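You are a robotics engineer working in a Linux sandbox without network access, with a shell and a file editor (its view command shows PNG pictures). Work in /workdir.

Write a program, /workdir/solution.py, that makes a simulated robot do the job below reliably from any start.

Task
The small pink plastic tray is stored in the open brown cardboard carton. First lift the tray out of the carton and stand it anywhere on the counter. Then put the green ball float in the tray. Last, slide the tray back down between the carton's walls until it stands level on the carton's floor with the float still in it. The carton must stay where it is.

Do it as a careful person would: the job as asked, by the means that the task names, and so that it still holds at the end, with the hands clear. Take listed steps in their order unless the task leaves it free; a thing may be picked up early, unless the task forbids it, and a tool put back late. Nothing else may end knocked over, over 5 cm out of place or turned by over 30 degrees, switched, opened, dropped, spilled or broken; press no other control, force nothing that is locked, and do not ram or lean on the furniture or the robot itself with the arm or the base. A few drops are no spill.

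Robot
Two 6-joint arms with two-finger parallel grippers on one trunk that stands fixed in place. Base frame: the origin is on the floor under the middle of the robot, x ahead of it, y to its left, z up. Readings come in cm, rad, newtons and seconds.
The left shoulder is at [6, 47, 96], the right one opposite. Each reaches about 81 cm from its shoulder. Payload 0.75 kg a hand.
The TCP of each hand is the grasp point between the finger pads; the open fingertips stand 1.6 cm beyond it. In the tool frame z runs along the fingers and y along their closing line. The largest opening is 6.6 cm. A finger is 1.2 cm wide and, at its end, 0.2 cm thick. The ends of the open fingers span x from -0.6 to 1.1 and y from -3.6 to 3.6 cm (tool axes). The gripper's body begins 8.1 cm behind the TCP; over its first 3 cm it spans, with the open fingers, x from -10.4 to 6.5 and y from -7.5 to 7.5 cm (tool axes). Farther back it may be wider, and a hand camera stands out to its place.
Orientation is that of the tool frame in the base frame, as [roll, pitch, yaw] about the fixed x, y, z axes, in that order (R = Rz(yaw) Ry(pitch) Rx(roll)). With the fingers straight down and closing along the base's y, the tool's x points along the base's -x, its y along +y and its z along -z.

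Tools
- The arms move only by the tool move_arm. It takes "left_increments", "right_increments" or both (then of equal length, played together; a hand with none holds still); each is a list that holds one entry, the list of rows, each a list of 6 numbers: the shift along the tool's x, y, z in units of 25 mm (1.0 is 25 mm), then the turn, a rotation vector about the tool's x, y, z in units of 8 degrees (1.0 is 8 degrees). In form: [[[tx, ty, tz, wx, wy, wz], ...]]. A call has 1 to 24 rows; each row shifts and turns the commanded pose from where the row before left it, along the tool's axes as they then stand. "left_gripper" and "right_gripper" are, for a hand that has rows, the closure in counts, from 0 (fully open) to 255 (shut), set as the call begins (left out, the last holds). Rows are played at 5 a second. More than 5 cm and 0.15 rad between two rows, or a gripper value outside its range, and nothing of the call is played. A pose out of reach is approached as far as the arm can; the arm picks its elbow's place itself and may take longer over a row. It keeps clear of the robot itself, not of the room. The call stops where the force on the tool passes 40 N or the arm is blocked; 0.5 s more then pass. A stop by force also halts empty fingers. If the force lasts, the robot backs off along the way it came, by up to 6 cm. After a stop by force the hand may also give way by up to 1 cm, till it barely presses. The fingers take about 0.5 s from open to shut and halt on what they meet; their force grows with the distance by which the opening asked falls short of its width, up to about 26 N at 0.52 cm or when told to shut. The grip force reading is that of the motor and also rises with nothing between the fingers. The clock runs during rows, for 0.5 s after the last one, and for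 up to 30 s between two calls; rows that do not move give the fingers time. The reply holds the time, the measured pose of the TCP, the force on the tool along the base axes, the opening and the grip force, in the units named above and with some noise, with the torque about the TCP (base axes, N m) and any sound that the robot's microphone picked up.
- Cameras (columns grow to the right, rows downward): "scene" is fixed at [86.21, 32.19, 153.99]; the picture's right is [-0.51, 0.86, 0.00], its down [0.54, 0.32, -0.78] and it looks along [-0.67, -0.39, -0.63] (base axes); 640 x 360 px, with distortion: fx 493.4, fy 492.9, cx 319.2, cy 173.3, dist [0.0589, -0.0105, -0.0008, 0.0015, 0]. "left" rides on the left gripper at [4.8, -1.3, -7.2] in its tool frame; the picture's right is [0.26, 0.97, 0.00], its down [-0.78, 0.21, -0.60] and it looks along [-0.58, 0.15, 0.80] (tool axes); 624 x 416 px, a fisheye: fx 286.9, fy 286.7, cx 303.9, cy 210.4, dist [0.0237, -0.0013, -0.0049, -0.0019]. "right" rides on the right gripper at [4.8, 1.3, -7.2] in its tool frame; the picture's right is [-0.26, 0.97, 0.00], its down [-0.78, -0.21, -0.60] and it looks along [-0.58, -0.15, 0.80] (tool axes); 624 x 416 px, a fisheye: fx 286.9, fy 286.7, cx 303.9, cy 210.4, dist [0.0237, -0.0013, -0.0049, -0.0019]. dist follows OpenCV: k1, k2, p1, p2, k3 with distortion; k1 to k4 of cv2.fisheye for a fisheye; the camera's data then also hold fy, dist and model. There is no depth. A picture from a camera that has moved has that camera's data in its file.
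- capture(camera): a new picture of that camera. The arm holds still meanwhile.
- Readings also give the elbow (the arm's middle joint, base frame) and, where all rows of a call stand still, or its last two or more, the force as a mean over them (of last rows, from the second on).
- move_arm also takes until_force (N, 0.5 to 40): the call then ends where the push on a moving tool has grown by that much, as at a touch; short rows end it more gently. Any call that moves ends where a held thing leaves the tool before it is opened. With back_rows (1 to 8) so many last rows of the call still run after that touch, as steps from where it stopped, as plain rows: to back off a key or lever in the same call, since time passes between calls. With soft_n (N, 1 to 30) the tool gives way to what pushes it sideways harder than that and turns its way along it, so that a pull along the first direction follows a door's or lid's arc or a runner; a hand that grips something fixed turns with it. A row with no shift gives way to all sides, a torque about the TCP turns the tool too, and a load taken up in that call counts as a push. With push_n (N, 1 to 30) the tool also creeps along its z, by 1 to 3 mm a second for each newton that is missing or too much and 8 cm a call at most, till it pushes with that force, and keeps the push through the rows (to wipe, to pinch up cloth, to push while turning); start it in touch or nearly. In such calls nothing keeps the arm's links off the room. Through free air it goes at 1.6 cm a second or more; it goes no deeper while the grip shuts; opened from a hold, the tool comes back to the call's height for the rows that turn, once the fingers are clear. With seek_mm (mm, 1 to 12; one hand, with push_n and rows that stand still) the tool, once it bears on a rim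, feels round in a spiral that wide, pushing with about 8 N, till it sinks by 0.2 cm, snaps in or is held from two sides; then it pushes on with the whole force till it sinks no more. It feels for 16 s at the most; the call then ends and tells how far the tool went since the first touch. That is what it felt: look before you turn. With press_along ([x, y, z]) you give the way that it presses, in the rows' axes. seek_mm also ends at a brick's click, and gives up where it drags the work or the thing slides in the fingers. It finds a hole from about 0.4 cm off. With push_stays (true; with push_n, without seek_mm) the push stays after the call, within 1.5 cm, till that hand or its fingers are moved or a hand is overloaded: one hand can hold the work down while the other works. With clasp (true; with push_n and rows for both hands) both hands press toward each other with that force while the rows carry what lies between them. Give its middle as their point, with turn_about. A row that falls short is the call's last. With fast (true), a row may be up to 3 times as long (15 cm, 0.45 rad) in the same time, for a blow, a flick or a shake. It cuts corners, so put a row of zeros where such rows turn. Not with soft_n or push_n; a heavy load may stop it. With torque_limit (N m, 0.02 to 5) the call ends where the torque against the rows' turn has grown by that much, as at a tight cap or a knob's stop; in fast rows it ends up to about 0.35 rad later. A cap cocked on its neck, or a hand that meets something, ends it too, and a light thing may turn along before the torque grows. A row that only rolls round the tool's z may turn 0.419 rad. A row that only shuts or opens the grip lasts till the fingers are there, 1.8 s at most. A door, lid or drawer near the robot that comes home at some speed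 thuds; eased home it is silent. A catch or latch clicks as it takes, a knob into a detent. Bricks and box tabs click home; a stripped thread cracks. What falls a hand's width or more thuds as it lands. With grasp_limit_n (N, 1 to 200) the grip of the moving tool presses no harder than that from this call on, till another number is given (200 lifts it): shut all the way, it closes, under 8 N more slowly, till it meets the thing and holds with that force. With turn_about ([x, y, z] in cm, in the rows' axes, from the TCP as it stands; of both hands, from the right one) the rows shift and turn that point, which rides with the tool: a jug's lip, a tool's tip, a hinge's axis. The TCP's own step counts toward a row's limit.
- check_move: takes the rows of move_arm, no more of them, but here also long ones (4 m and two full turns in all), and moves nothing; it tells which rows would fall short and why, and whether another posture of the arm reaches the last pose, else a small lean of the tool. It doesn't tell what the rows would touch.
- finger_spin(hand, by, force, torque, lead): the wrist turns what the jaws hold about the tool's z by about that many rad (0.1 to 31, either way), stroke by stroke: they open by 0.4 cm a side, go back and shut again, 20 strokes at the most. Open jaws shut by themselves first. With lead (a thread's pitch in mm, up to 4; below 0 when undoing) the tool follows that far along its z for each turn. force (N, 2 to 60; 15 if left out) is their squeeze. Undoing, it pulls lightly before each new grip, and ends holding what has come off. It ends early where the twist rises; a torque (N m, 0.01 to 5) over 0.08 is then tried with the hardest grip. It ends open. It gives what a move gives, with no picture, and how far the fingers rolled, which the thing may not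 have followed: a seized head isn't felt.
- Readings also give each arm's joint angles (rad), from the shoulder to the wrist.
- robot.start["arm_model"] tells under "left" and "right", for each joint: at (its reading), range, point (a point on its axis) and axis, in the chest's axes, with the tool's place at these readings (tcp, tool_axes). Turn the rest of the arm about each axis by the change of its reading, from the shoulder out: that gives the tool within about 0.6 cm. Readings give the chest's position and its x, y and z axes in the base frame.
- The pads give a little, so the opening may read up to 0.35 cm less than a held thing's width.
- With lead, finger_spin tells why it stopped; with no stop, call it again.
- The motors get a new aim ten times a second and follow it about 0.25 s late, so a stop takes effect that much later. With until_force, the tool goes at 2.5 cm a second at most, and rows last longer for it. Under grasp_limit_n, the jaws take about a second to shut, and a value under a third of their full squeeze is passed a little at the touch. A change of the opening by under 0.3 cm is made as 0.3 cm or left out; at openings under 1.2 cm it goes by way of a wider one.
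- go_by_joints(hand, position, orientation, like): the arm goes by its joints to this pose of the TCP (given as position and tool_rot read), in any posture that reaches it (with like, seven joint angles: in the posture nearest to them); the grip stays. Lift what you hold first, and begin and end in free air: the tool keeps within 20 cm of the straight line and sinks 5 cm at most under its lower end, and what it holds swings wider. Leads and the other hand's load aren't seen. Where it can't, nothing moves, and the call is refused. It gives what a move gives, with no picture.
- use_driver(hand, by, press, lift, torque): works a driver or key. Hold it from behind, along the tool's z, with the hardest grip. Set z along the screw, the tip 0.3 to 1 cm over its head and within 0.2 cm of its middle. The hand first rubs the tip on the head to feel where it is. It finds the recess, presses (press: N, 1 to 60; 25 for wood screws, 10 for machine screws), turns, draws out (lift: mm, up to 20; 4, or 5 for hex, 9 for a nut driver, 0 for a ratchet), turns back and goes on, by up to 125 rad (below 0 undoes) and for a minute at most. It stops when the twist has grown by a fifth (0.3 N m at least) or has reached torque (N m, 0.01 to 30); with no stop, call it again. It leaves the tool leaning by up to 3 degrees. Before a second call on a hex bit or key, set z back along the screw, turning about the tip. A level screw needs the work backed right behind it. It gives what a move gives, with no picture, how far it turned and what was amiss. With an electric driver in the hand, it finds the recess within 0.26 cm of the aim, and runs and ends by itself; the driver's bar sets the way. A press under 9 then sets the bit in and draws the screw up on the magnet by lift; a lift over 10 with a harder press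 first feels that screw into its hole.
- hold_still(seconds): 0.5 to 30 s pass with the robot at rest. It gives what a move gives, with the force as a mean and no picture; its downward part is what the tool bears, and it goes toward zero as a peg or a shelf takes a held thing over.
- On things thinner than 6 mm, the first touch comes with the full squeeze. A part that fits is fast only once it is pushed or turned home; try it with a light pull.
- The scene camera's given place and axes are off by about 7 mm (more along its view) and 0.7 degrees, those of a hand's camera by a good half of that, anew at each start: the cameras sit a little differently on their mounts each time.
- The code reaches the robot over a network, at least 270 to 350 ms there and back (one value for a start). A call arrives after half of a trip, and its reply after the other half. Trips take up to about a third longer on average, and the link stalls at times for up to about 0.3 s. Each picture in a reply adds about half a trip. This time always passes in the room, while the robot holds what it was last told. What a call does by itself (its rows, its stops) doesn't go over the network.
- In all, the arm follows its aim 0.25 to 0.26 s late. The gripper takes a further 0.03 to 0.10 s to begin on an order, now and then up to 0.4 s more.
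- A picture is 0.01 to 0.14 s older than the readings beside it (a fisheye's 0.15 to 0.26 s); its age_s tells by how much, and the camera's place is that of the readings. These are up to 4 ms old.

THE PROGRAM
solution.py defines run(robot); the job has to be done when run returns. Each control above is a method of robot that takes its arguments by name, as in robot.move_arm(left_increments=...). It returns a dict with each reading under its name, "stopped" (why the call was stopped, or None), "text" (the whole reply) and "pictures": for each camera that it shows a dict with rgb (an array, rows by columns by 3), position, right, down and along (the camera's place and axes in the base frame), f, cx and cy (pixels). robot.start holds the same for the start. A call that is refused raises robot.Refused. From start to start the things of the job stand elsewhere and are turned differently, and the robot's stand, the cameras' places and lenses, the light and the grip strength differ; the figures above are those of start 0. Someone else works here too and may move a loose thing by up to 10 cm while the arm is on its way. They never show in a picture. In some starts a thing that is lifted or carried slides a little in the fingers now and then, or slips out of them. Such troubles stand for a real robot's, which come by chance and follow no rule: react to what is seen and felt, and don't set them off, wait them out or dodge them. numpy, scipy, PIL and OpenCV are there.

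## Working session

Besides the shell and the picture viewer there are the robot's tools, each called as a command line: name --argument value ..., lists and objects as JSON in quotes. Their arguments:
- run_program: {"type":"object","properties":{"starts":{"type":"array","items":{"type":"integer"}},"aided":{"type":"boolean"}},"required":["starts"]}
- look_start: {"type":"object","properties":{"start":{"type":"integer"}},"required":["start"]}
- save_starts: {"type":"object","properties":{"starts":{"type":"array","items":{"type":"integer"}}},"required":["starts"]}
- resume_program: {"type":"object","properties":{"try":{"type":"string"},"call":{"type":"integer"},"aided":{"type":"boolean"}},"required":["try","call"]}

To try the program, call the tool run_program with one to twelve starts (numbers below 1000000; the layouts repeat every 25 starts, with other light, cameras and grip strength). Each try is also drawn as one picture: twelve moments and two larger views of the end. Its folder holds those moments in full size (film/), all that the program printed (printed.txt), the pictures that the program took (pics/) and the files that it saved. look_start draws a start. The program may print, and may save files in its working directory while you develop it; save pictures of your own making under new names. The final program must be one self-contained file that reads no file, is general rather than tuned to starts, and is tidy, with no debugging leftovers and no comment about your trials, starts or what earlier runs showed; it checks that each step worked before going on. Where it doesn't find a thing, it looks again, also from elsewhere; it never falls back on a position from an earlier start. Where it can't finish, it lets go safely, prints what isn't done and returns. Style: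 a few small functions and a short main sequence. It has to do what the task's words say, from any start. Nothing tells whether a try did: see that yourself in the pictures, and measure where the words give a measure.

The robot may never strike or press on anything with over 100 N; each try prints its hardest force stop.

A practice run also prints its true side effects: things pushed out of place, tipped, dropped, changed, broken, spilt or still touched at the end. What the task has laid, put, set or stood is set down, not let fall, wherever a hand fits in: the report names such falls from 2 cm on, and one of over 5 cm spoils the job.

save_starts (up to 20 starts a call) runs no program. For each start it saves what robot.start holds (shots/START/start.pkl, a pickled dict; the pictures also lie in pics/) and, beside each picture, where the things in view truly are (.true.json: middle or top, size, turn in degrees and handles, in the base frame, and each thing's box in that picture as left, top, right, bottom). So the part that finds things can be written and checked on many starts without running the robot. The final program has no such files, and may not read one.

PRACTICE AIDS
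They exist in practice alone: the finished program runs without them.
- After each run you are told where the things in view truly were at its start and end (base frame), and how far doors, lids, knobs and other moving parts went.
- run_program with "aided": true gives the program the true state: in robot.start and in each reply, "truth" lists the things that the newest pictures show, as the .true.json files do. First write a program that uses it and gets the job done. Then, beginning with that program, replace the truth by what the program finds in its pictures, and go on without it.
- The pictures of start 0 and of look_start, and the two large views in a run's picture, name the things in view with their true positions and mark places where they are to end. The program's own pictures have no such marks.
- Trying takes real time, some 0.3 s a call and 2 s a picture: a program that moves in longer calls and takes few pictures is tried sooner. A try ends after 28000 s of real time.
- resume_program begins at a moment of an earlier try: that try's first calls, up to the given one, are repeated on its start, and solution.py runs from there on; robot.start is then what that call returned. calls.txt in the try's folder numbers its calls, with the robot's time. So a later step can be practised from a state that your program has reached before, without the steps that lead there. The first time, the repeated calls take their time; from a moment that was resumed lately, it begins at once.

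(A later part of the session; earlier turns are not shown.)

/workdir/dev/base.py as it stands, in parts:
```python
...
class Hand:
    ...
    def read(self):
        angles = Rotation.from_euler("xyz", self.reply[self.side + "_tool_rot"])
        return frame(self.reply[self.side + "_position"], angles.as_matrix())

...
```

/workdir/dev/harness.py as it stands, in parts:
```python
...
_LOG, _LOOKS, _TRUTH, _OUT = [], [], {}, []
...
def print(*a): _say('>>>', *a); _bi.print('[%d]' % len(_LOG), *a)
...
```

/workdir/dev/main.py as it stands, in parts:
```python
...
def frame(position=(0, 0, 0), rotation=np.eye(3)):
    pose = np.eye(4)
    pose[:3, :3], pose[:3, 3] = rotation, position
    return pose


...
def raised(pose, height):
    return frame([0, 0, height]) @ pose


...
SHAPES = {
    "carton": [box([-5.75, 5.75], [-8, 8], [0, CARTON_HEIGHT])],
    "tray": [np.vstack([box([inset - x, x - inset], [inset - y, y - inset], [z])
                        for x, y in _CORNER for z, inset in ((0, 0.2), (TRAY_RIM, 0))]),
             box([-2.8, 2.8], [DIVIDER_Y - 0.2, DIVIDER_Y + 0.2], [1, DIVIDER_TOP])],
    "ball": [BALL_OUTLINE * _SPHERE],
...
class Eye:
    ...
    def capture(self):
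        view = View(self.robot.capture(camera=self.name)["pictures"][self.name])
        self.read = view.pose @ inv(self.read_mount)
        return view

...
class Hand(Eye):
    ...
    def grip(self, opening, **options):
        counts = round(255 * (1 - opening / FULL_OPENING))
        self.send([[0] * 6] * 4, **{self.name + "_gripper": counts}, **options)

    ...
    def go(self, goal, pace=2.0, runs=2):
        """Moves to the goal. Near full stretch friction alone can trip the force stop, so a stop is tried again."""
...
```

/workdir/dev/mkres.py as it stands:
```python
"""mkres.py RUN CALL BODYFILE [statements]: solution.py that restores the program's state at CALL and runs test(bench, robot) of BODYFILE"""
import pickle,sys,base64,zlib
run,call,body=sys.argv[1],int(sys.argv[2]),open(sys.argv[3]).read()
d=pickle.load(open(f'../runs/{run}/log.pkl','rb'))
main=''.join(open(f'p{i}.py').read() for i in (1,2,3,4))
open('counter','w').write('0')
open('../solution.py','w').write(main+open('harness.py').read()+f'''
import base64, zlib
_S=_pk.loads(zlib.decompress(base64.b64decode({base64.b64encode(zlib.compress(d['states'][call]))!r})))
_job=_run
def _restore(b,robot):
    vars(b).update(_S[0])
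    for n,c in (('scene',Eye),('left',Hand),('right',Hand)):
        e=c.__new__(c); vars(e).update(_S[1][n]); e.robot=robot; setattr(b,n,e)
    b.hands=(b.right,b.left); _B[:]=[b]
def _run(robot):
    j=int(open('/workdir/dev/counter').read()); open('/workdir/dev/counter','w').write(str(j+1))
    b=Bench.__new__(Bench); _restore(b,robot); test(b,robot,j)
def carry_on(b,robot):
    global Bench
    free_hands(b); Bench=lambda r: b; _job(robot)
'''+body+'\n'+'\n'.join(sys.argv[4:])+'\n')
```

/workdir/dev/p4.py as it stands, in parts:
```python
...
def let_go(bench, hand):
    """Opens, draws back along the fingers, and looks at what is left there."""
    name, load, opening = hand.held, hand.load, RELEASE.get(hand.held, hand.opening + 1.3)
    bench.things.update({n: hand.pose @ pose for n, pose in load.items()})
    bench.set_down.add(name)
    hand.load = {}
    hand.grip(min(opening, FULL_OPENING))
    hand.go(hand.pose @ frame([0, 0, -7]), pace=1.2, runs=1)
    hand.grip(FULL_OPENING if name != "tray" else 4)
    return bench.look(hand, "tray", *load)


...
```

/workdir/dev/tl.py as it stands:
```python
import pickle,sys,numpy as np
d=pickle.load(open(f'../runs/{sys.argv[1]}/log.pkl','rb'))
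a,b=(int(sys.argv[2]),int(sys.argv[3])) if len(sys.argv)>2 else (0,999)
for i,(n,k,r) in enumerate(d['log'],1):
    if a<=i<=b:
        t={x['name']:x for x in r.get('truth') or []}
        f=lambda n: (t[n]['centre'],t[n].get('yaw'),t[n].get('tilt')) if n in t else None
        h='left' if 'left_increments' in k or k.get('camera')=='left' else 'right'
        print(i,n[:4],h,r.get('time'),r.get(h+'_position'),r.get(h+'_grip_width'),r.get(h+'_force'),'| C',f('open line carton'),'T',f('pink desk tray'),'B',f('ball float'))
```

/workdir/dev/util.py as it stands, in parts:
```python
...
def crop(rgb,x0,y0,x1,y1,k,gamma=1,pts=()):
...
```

```bash
cd /workdir/dev && sed -n '/== return_tray/,$p' ../runs/037_start61/trace.txt | cut -c1-190; python tl.py 037_start61 82 93 | cut -c1-200
```

```text
== return_tray
== pick_up tray
[65] grip left 1.4 -> 1.34
== approach tray
[67] go left x2 [ 33.8   -5.64 102.1 ] az 2 lean 40 err [-0.08 -0.07 -0.68] spare 1.2 open 1.34
[68] look left off [-2.21 -0.91  0.04] [-0.2 -2.5  2.1] edge -7.6
      carton seen [(151, 157)] [42.76  6.73 92.  ] 0.0
      tray   seen [(155, 178)] [ -2.44 -16.5    1.84] yaw -0.2 tilt 0.3  ERR [-0.04 -0.1   0.04] true yaw 0.0 tilt 0
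      ball   seen [(69, 69)] [ -2.92 -16.88   2.62]  ERR [-0.02 -0.18  0.12]
[70] go left x2 [ 33.86  -5.67 102.26] az -0 lean 38 err [ 0.08 -0.07  0.29] spare 1.3 open 1.34
[71] look left off [-2.19 -0.89  0.02] [-0.2 -2.5  2.2] edge -7.6
      carton seen [(154, 161)] [42.76  6.73 92.  ] 0.0
      tray   seen [(167, 179)] [ -2.45 -16.49   1.83] yaw -0.2 tilt 0.4  ERR [-0.05 -0.09  0.03] true yaw 0.0 tilt 0
      ball   seen [(67, 67)] [ -2.93 -16.87   2.63]  ERR [-0.03 -0.17  0.13]
[73] go left x2 [37.36 -5.51 98.02] az -1 lean 38 err [0.16 0.02 0.27] spare 1.7 open 1.34
[74] look left off [-2.14 -0.89  0.02] [-0.1 -2.3  2.3] edge -7.6
      carton seen [(101, 111)] [42.76  6.73 92.  ] 0.0
      tray   seen [(171, 202), (171, 202), 8, (171, 202)] [ -2.45 -16.53   1.87] yaw -0.1 tilt 0.3  ERR [-0.05 -0.13  0.07] true yaw 0.0 tilt 0
      ball   seen [(90, 93)] [ -2.95 -16.89   2.66]  ERR [-0.05 -0.19  0.16]
[75] go left x1 [39.58 -5.46 95.37] az -0 lean 38 err [-0.27 -0.03 -0.21] spare 1.6 open 1.34
[76] grip left 0 -> 0.35
[77] grip left 0 -> 0.33
[78] go left x1 [39.33 -5.55 97.02] az -0 lean 38 err [0.02 0.07 0.04] spare 1.1 open 0.33
[79] look left off [-2.03 -0.9   0.03] [-0.2 -1.3  2.3] edge -7.6
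      carton seen [(64, 79), (64, 79)] [42.76  6.73 92.  ] 0.0
      tray   seen [(150, 175)] [ -2.48 -16.48   3.96] yaw 0.0 tilt 1.4 inhand [ 1.13 -4.27  2.84] [-0.1  7.9 -0. ]  ERR [-0.08 -0.08  0.16] true yaw 0.0 tilt 0
      ball   seen [(32, 32)] [ -2.83 -16.94   4.69] inhand [-0.12 -4.73  0.63] [0. 0. 0.]  ERR [ 0.07 -0.24  0.09]
== approach carton
[81] go left x2 [ 39.46  -5.48 102.  ] az -0 lean 37 err [-0.01  0.12 -0.22] spare -0.4 open 0.33
[83] go left x2 [ 42.9   10.75 102.  ] az -0 lean 38 err [0.18 0.02 0.29] spare 11.0 open 0.33
[84] look left off [-1.9  -0.79  0.14] [-0.5 -1.6  2.4] edge -7.6
      carton seen [(42, 42)] [42.76  6.73 92.  ] 0.0
      tray   seen [(151, 175)] [ 1.35 -0.19  9.27] yaw 0.2 tilt 0.4 inhand [ 1.17 -4.23  2.84] [-0.2  8.2  0.1]  ERR [0.05 0.11 0.07] true yaw 0.0 tilt 1
      ball   seen [(33, 33)] [ 1.03 -0.7  10.  ] inhand [-0.14 -4.75  0.65] [0. 0. 0.]  ERR [0.13 0.   0.1 ]
[85] go left x1 [42.92 10.72 96.54] az -0 lean 38 err [-0.14  0.07 -0.23] spare 13.3 open 0.33
[86] look left off [-1.9  -0.79  0.14] [-0.5 -1.6  2.4] edge -7.6
      carton ---- [(14, 137), (14, 138), 14, (12, 40)]
      tray   seen [(34, 34)] [ 0.92 -0.21  3.17] yaw 0.3 tilt 0.6 inhand [ 1.15 -4.23  2.85] [-0.2  7.8  0.1]  ERR [0.02 0.09 0.17] true yaw -1.0 tilt 1
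      ball   seen [(27, 27)] [ 0.57 -0.71  3.88] inhand [-0.12 -4.74  0.64] [0. 0. 0.]  ERR [ 0.17 -0.01  0.08]
[87] go left x1 [42.92 10.72 95.04] az -0 lean 38 err [-0.07  0.01  0.37] spare 13.7 open 0.33
== let_go
[88] grip left 1.3 -> 1.32
[89] go left x1 [ 38.65  10.83 100.62] az -0 lean 38 err [-0.11  0.13 -0.17] spare 13.9 open 1.32
[90] grip left 4 -> 4.03
[91] look left off [-1.75 -0.82  0.14] [ 0.2 -2.1  3.3] edge -7.6
      carton seen [(158, 162)] [42.76  6.73 92.  ] 0.0
      tray   seen [(90, 90)] [ 0.65 -0.06  2.22] yaw -1.6 tilt 0.4  ERR [ 0.05 -0.06  0.02] true yaw -1.0 tilt 0
      ball   seen [(63, 63)] [ 0.19 -0.49  3.02]  ERR [ 0.09 -0.09  0.12]
[93] go left x2 [ 32.    30.56 112.  ] az 0 lean 0 err [-0.02  0.19  0.14] spare 12.2 open 4.03
>>> Done: the tray stands in the carton with the ball in it.
cpu 21.1
82 move left 152.6 [44.68, 11.84, 102.81] 0.33 [11.7, -16.7, 2.0] | C ([44.5, 7.0, 94.7], 0.0, 0) T ([45.3, 6.9, 101.8], -91.0, 1) B ([44.8, 6.6, 102.5], -47.0, 1)
83 move left 153.8 [45.11, 11.67, 102.26] 0.33 [-9.1, 14.2, -5.1] | C ([44.5, 7.0, 94.7], 0.0, 0) T ([45.8, 6.8, 101.2], -90.0, 1) B ([45.3, 6.4, 101.9], -47.0, 1)
84 capt left None None None None | C ([44.5, 7.0, 94.7], 0.0, 0) T ([45.8, 6.7, 101.2], -90.0, 1) B ([45.4, 6.3, 101.9], -47.0, 1)
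85 move left 156.6 [44.68, 11.59, 96.17] 0.33 [2.1, -2.3, 5.9] | C ([44.5, 7.0, 94.7], 0.0, 0) T ([45.3, 6.7, 95.1], -90.0, 1) B ([44.9, 6.3, 95.8], -47.0, 1)
86 capt left None None None None | C ([44.5, 7.0, 94.7], 0.0, 0) T ([45.4, 6.7, 95.0], -91.0, 1) B ([44.9, 6.3, 95.8], -47.0, 1)
87 move left 159.9 [44.74, 11.52, 95.27] 0.33 [-2.0, -0.3, 8.8] | C ([44.5, 7.0, 94.7], 0.0, 0) T ([45.3, 6.6, 94.2], -91.0, 0) B ([44.9, 6.3, 94.9], -48.0, 0)
88 move left 161.8 [44.83, 11.6, 94.94] 1.32 [-3.8, 1.2, 5.2] | C ([44.5, 7.0, 94.7], 0.0, 0) T ([45.3, 6.8, 94.2], -92.0, 0) B ([44.8, 6.5, 94.9], -48.0, 0)
89 move left 163.8 [40.44, 11.76, 100.31] 1.32 [3.0, -1.8, -7.4] | C ([44.3, 7.0, 94.7], 0.0, 0) T ([44.9, 7.0, 94.2], -91.0, 0) B ([44.4, 6.6, 94.9], -47.0, 0)
90 move left 165.7 [40.37, 11.73, 100.5] 4.03 [0.7, 1.3, -7.4] | C ([44.3, 7.0, 94.7], 0.0, 0) T ([44.9, 7.0, 94.2], -91.0, 0) B ([44.4, 6.6, 94.9], -47.0, 0)
91 capt left None None None None | C ([44.3, 7.0, 94.7], 0.0, 0) T ([44.9, 7.0, 94.2], -91.0, 0) B ([44.4, 6.6, 94.9], -47.0, 0)
92 move left 169.7 [34.01, 31.29, 112.41] 4.03 [1.0, -1.0, -8.5] | C ([44.3, 7.0, 94.7], 0.0, 0) T ([44.9, 7.0, 94.2], -91.0, 0) B ([44.4, 6.6, 94.9], -47.0, 0)
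93 move left 171.0 [33.73, 31.57, 112.0] 4.03 [1.3, 1.1, 4.9] | C ([44.3, 7.0, 94.7], 0.0, 0) T ([44.9, 7.0, 94.2], -91.0, 0) B ([44.4, 6.6, 94.9], -47.0, 0)
```

```bash
cd /workdir/dev && python - <<'E'
s=open('p4.py').read()
old="hand.go(hand.pose @ frame([0, 0, -7]), pace=1.2, runs=1)"
assert old in s
open('p4.py','w').write(s.replace(old,"hand.go(raised(hand.pose @ frame([0, 0, -5.5]), 1.5), pace=1.2, runs=1)"))
E
grep -n "^\[.*\] go left\|^==" ../runs/037_start50/trace.txt | cut -c1-130
cat > b_drop.py <<'E'
def test(b, robot, j):
    h = b.left
    dx, dy = SHIFTS[j]
    h.go(frame([dx, dy, 0]) @ h.pose)
    h.load = {}
    h.grip(0.9); h.grip(0)
    b.set_down.discard('tray')
    print('dropped', _TRUTH.get('tray'), _TRUTH.get('ball', {}).get('centre'))
    robot.capture(camera='scene')
    print('dropped', {k: (_TRUTH.get(k, {}).get('centre'), _TRUTH.get(k, {}).get('yaw'), _TRUTH.get(k, {}).get('tilt')) for k in SHAPES})
    carry_on(b, robot)
E
```

```text
1:== survey
7:[4] go left x1 [ 32.01  30.55 112.  ] az 0 lean 0 err [-0.04  0.02 -0.05] spare 13.3 open 6.59
8:== stand_tray
9:[6] go left x1 [ 31.    15.62 110.  ] az 0 lean 0 err [ 0.16 -0.07 -0.13] spare 8.0 open 6.59
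14:== pick_up tray
16:== approach tray
17:[10] go left x2 [ 39.87  16.97 103.89] az -1 lean 30 err [ 0.16 -0.29 -0.36] spare 12.9 open 1.41
22:[12] go left x1 [42.86 16.96 98.88] az -1 lean 30 err [-0.14  0.24 -0.16] spare 13.7 open 1.41
27:[14] go left x1 [44.71 16.95 95.8 ] az -1 lean 30 err [-0.1   0.03  0.01] spare 13.8 open 1.41
30:[17] go left x1 [44.64 17.01 97.66] az -2 lean 30 err [ 0.08 -0.14  0.08] spare 13.2 open 0.32
35:== approach carton
36:[19] go left x1 [ 44.72  16.82 102.5 ] az -1 lean 30 err [ 0.04 -0.04 -0.07] spare 10.9 open 0.32
37:[20] go left x1 [ 42.46  -0.58 102.5 ] az -10 lean 30 err [-0.08 -0.22  0.1 ] spare 0.9 open 0.32
42:[23] go left x2 [42.37 -0.56 96.45] az -10 lean 30 err [-0.1  -0.1   0.11] spare 2.7 open 0.32
47:[25] go left x1 [42.36 -0.59 94.91] az -10 lean 30 err [-0.02 -0.01  0.32] spare 3.5 open 0.32
48:== let_go
50:[27] go left x1 [ 38.88   0.05 101.31] az -11 lean 30 err [ 0.21 -0.05 -0.5 ] spare 3.6 open 1.34
56:[31] go left x2 [ 32.01  30.55 112.  ] az 0 lean 0 err [ 0.1   0.09 -0.32] spare 11.7 open 4.03
57:== fill_tray
58:== pick_up ball
60:== approach ball
84:== approach tray
102:== let_go
111:== return_tray
112:== pick_up tray
114:== approach tray
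115:[61] go left x1 [ 37.31  -0.04 103.16] az -10 lean 30 err [-0.22 -0.1   0.17] spare 3.3 open 1.34
120:[64] go left x2 [40.02 -0.53 98.44] az -11 lean 30 err [ 0.27 -0.13  0.36] spare 3.5 open 1.34
125:[67] go left x2 [39.99 -0.54 98.47] az -11 lean 30 err [0.04 0.07 0.13] spare 3.6 open 1.34
130:[70] go left x2 [41.71 -0.86 95.46] az -11 lean 30 err [ 0.08  0.06 -0.06] spare 3.5 open 1.34
133:[73] go left x1 [41.86 -0.74 97.28] az -10 lean 30 err [-0.11 -0.07 -0.24] spare 2.8 open 0.32
138:== approach carton
139:[75] go left x1 [ 41.88  -0.82 102.5 ] az -9 lean 30 err [ 0.01 -0.04 -0.08] spare 0.7 open 0.32
140:[76] go left x1 [ 44.82  16.68 102.5 ] az -0 lean 30 err [-0.07 -0.04  0.12] spare 10.4 open 0.32
145:[78] go left x1 [44.78 16.68 97.41] az -0 lean 29 err [0.02 0.1  0.12] spare 12.5 open 0.32
150:[80] go left x1 [44.86 16.69 95.88] az -0 lean 29 err [ 0.04 -0.03  0.31] spare 13.1 open 0.32
151:== let_go
153:[82] go left x1 [ 41.53  16.78 102.01] az -0 lean 29 err [ 0.09 -0.13  0.18] spare 12.7 open 1.34
159:[85] go left x1 [ 32.01  30.55 112.  ] az 0 lean 0 err [0.04 0.03 0.2 ] spare 11.9 open 4.03
```

```bash
cd /workdir/dev && sed -i "/print('dropped', _TRUTH/d" b_drop.py && python mkres.py 037_start50 19 b_drop.py "SHIFTS=[(-0.6,-4),(-1,-7),(-1.3,-9.5),(-1.7,-13),(-4.5,-2),(-6.5,-4)]" && python -m py_compile ../solution.py
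```

```text
(no output)
```

resume_program --try "037_start50" --call 19 --aided true

```text
start 50: the program ran to its end; ended at 502 s after 245 calls; force stops 0; side effects: none; picture: runs/038_start50/film.png
truly, at the start (base frame, cm): pink desk tray middle [45.9, 12.0, 94.2], turned -90.0 degrees; glass counter top [81.5, 0.0, 92.0], turned -90.0 degrees; ball float middle [51.5, -6.8, 94.1], turned -26.0 degrees; line carton top [45.9, 12.0, 92.4], turned 0.0 degrees; open line carton middle [45.9, 12.0, 94.7], turned 0.0 degrees
truly, at the end (base frame, cm): pink desk tray middle [45.5, 11.0, 94.2], turned -90.0 degrees; glass counter top [81.5, 0.0, 92.0], turned -90.0 degrees; ball float middle [51.5, -6.8, 94.1], turned -26.0 degrees; line carton top [45.9, 12.0, 92.4], turned 0.0 degrees; open line carton middle [45.9, 12.0, 94.7], turned 0.0 degrees; brass shim washer middle [71.6, -35.4, 92.4], turned -90.0 degrees; steel washer dish middle [73.0, -35.0, 92.7], turned -90.0 degrees
[4] dropped {'carton': ([45.9, 12.0, 94.7], 0.0, 0), 'tray': ([45.6, 8.7, 97.1], -90.0, 29), 'ball': ([51.5, -6.8, 94.1], -26.0, 0)}
[27] Trouble: the tray is not where it was.
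[64] Trouble: the left hand does not settle at the tray.
[97] Trouble: the left hand does not settle at the tray.
[116] Trouble: the tray is not where it was.
[152] Trouble: the left hand does not settle at the tray.
[184] Trouble: the left hand does not settle at the tray.
[215] Trouble: the left hand does not settle at the tray.
[239] Trouble: the tray is not where it was.
[245] Not done: the tray is not back in the carton with the ball in it.
```

resume_program --try "037_start50" --call 19 --aided true

```text
start 50: the program ran to its end; ended at 437 s after 206 calls; force stops 0; side effects: none; picture: runs/039_start50/film.png
truly, at the start (base frame, cm): pink desk tray middle [45.9, 12.0, 94.2], turned -90.0 degrees; glass counter top [81.5, 0.0, 92.0], turned -90.0 degrees; ball float middle [51.5, -6.8, 94.1], turned -26.0 degrees; line carton top [45.9, 12.0, 92.4], turned 0.0 degrees; open line carton middle [45.9, 12.0, 94.7], turned 0.0 degrees
truly, at the end (base frame, cm): pink desk tray middle [45.2, 8.9, 97.0], turned -90.0 degrees; glass counter top [81.5, 0.0, 92.0], turned -90.0 degrees; ball float middle [51.5, -6.8, 94.1], turned -26.0 degrees; line carton top [45.9, 11.9, 92.4], turned 0.0 degrees; open line carton middle [45.9, 11.9, 94.7], turned 0.0 degrees; steel washer dish middle [73.0, -35.0, 92.7], turned -90.0 degrees
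[4] dropped {'carton': ([45.9, 12.0, 94.7], 0.0, 0), 'tray': ([45.1, 8.3, 97.3], -90.0, 31), 'ball': ([51.5, -6.8, 94.1], -26.0, 0)}
[22] Trouble: the tray is not where it was.
[57] Trouble: the left hand does not settle at the tray.
[78] Trouble: the right hand has no room or reach at the tray.
[102] Trouble: the right hand has no room or reach at the tray.
[124] Trouble: the tray is not where it was.
[151] Trouble: the tray is not where it was.
[172] Trouble: the right hand has no room or reach at the tray.
[203] Trouble: the left hand does not settle at the tray.
[206] Not done: the tray is not back in the carton with the ball in it.
```

resume_program --try "037_start50" --call 19 --aided true

```text
start 50: the program ran to its end; ended at 489 s after 249 calls; force stops 0; side effects: none; picture: runs/040_start50/film.png
truly, at the start (base frame, cm): pink desk tray middle [45.9, 12.0, 94.2], turned -90.0 degrees; glass counter top [81.5, 0.0, 92.0], turned -90.0 degrees; ball float middle [51.5, -6.8, 94.1], turned -26.0 degrees; line carton top [45.9, 12.0, 92.4], turned 0.0 degrees; open line carton middle [45.9, 12.0, 94.7], turned 0.0 degrees
truly, at the end (base frame, cm): pink desk tray middle [46.1, 13.0, 94.2], turned 88.0 degrees; glass counter top [81.5, 0.0, 92.0], turned -90.0 degrees; ball float middle [45.7, 13.5, 94.9], turned -60.0 degrees; line carton top [46.0, 12.8, 92.4], turned -2.0 degrees; open line carton middle [46.0, 12.8, 94.7], turned -2.0 degrees
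[4] dropped {'carton': ([45.9, 12.1, 94.7], 0.0, 0), 'tray': ([44.9, 2.3, 99.8], -89.0, 1), 'ball': ([51.5, -6.8, 94.1], -26.0, 0)}
[31] Trouble: the fingers missed the tray.
[56] Trouble: the fingers missed the tray.
[91] Trouble: the right hand does not settle at the tray.
[116] Trouble: the left hand does not settle at the tray.
[142] Trouble: the right hand does not settle at the tray.
[183] STOPPED stopped in row 2 (right hand): the held thing left the tool; the commanded pose is now the measured one
[249] Done: the tray stands in the carton with the ball in it.
```

resume_program --try "037_start50" --call 19 --aided true

```text
start 50: the program ran to its end; ended at 287 s after 143 calls; force stops 0; side effects: none; picture: runs/041_start50/film.png
truly, at the start (base frame, cm): pink desk tray middle [45.9, 12.0, 94.2], turned -90.0 degrees; glass counter top [81.5, 0.0, 92.0], turned -90.0 degrees; ball float middle [51.5, -6.8, 94.1], turned -26.0 degrees; line carton top [45.9, 12.0, 92.4], turned 0.0 degrees; open line carton middle [45.9, 12.0, 94.7], turned 0.0 degrees
truly, at the end (base frame, cm): pink desk tray middle [46.2, 12.9, 94.2], turned -91.0 degrees; ball float middle [45.8, 12.3, 94.9], turned -54.0 degrees; line carton top [46.0, 13.2, 92.4], turned -1.0 degrees; open line carton middle [46.0, 13.2, 94.7], turned -1.0 degrees; steel washer dish middle [73.0, -35.0, 92.7], turned -90.0 degrees
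[4] dropped {'carton': ([46.0, 13.1, 94.7], -1.0, 0), 'tray': ([44.3, -0.4, 96.6], -91.0, 28), 'ball': ([51.5, -6.8, 94.1], -26.0, 0)}
[40] Trouble: the left hand does not settle at the tray.
[143] Done: the tray stands in the carton with the ball in it.
```

resume_program --try "037_start50" --call 19 --aided true

```text
start 50: the program ran to its end; ended at 425 s after 234 calls; force stops 0; side effects: none; picture: runs/042_start50/film.png
truly, at the start (base frame, cm): pink desk tray middle [45.9, 12.0, 94.2], turned -90.0 degrees; glass counter top [81.5, 0.0, 92.0], turned -90.0 degrees; ball float middle [51.5, -6.8, 94.1], turned -26.0 degrees; line carton top [45.9, 12.0, 92.4], turned 0.0 degrees; open line carton middle [45.9, 12.0, 94.7], turned 0.0 degrees
truly, at the end (base frame, cm): pink desk tray middle [41.3, 9.9, 99.3], turned -90.0 degrees; glass counter top [81.5, 0.0, 92.0], turned -90.0 degrees; ball float middle [51.5, -6.8, 94.1], turned -26.0 degrees; line carton top [45.9, 12.0, 92.4], turned 0.0 degrees; open line carton middle [45.9, 12.0, 94.7], turned 0.0 degrees
[4] dropped {'carton': ([45.9, 12.0, 94.7], 0.0, 0), 'tray': ([41.3, 9.9, 99.3], -90.0, 0), 'ball': ([51.5, -6.8, 94.1], -26.0, 0)}
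[30] Trouble: the left hand does not settle at the tray.
[58] Trouble: the left hand does not settle at the tray.
[88] Trouble: the left hand does not settle at the tray.
[117] Trouble: the left hand does not settle at the tray.
[144] Trouble: the left hand does not settle at the tray.
[171] Trouble: the left hand does not settle at the tray.
[199] Trouble: the left hand does not settle at the tray.
[227] Trouble: the left hand does not settle at the tray.
[234] Not done: the tray is not back in the carton with the ball in it.
```

resume_program --try "037_start50" --call 19 --aided true

```text
start 50: the program ran to its end; ended at 173 s after 71 calls; force stops 0; side effects: pink box tipped; pink box was dropped, not set down; picture: runs/043_start50/film.png
truly, at the start (base frame, cm): pink desk tray middle [45.9, 12.0, 94.2], turned -90.0 degrees; glass counter top [81.5, 0.0, 92.0], turned -90.0 degrees; ball float middle [51.5, -6.8, 94.1], turned -26.0 degrees; line carton top [45.9, 12.0, 92.4], turned 0.0 degrees; open line carton middle [45.9, 12.0, 94.7], turned 0.0 degrees
truly, at the end (base frame, cm): ball float middle [51.5, -6.8, 94.1], turned -26.0 degrees; line carton top [46.0, 12.0, 92.4], turned 0.0 degrees; open line carton middle [46.0, 12.0, 94.7], turned 0.0 degrees; steel washer dish middle [73.0, -35.0, 92.7], turned -90.0 degrees
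[2] TEXT ['heard: thud, thud']
[4] dropped {'carton': ([46.0, 12.0, 94.7], 0.0, 0), 'tray': ([62.7, 47.4, 3.0], 174.0, 90), 'ball': ([51.5, -6.8, 94.1], -26.0, 0)}
[71] The tray cannot be found.
[71] Not done: the tray is not back in the carton with the ball in it.
```

```bash
cd /workdir/dev && for r in 038 039 040 041 042; do echo $r; grep "^\[.*\] look" ../runs/${r}_start50/trace.txt | head -8 | cut -c1-20 | tr '\n' ' '; echo; done; ls ../runs/038_start50/pics | head -20; python - <<'E'
from PIL import Image
import glob
ims=[]
for r in ('038','039','040','041','042'):
    fs=sorted(glob.glob(f'../runs/{r}_start50/pics/*.png'),key=lambda f:int(f.split('/')[-1].split('_')[0]))
    sc=[f for f in fs if 'scene' in f and '/000_' not in f]
    lf=[f for f in fs if 'left' in f and '/000_' not in f]
    ims.append((Image.open(sc[1]).crop((300,180,600,340)).resize((600,320),Image.BICUBIC),Image.open(lf[1]).resize((480,320))))
S=Image.new('RGB',(1080,320*5))
for i,(a,b) in enumerate(ims): S.paste(a,(0,320*i)); S.paste(b,(600,320*i))
S.save('/tmp/a.png')
E
```

```text
038
[8] look left off [- [12] look scene off  [15] look scene off  [17] look left off [ [21] look left off [ [26] look right off  [27] look scene off  [32] look right off  
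039
[8] look left off [- [11] look scene off  [14] look scene off  [16] look left off [ [21] look right off  [22] look scene off  [27] look right off  [30] look scene off  
040
[8] look left off [- [11] look scene off  [17] look right off  [20] look right off  [23] look right off  [26] look right off  [28] look right off  [36] look right off  
041
[8] look left off [- [12] look scene off  [15] look scene off  [17] look left off [ [22] look left off [ [23] look scene off  [28] look left off [ [31] look left off [ 
042
[8] look left off [- [11] look scene off  [16] look left off [ [17] look scene off  [20] look left off [ [21] look scene off  [24] look left off [ [25] look scene off  
029_scene.json
029_scene.png
034_left.json
034_left.png
039_scene.json
039_scene.png
042_scene.json
042_scene.png
044_left.json
044_left.png
049_left.json
049_left.png
056_right.json
056_right.png
057_scene.json
057_scene.png
063_right.json
063_right.png
067_scene.json
067_scene.png
```

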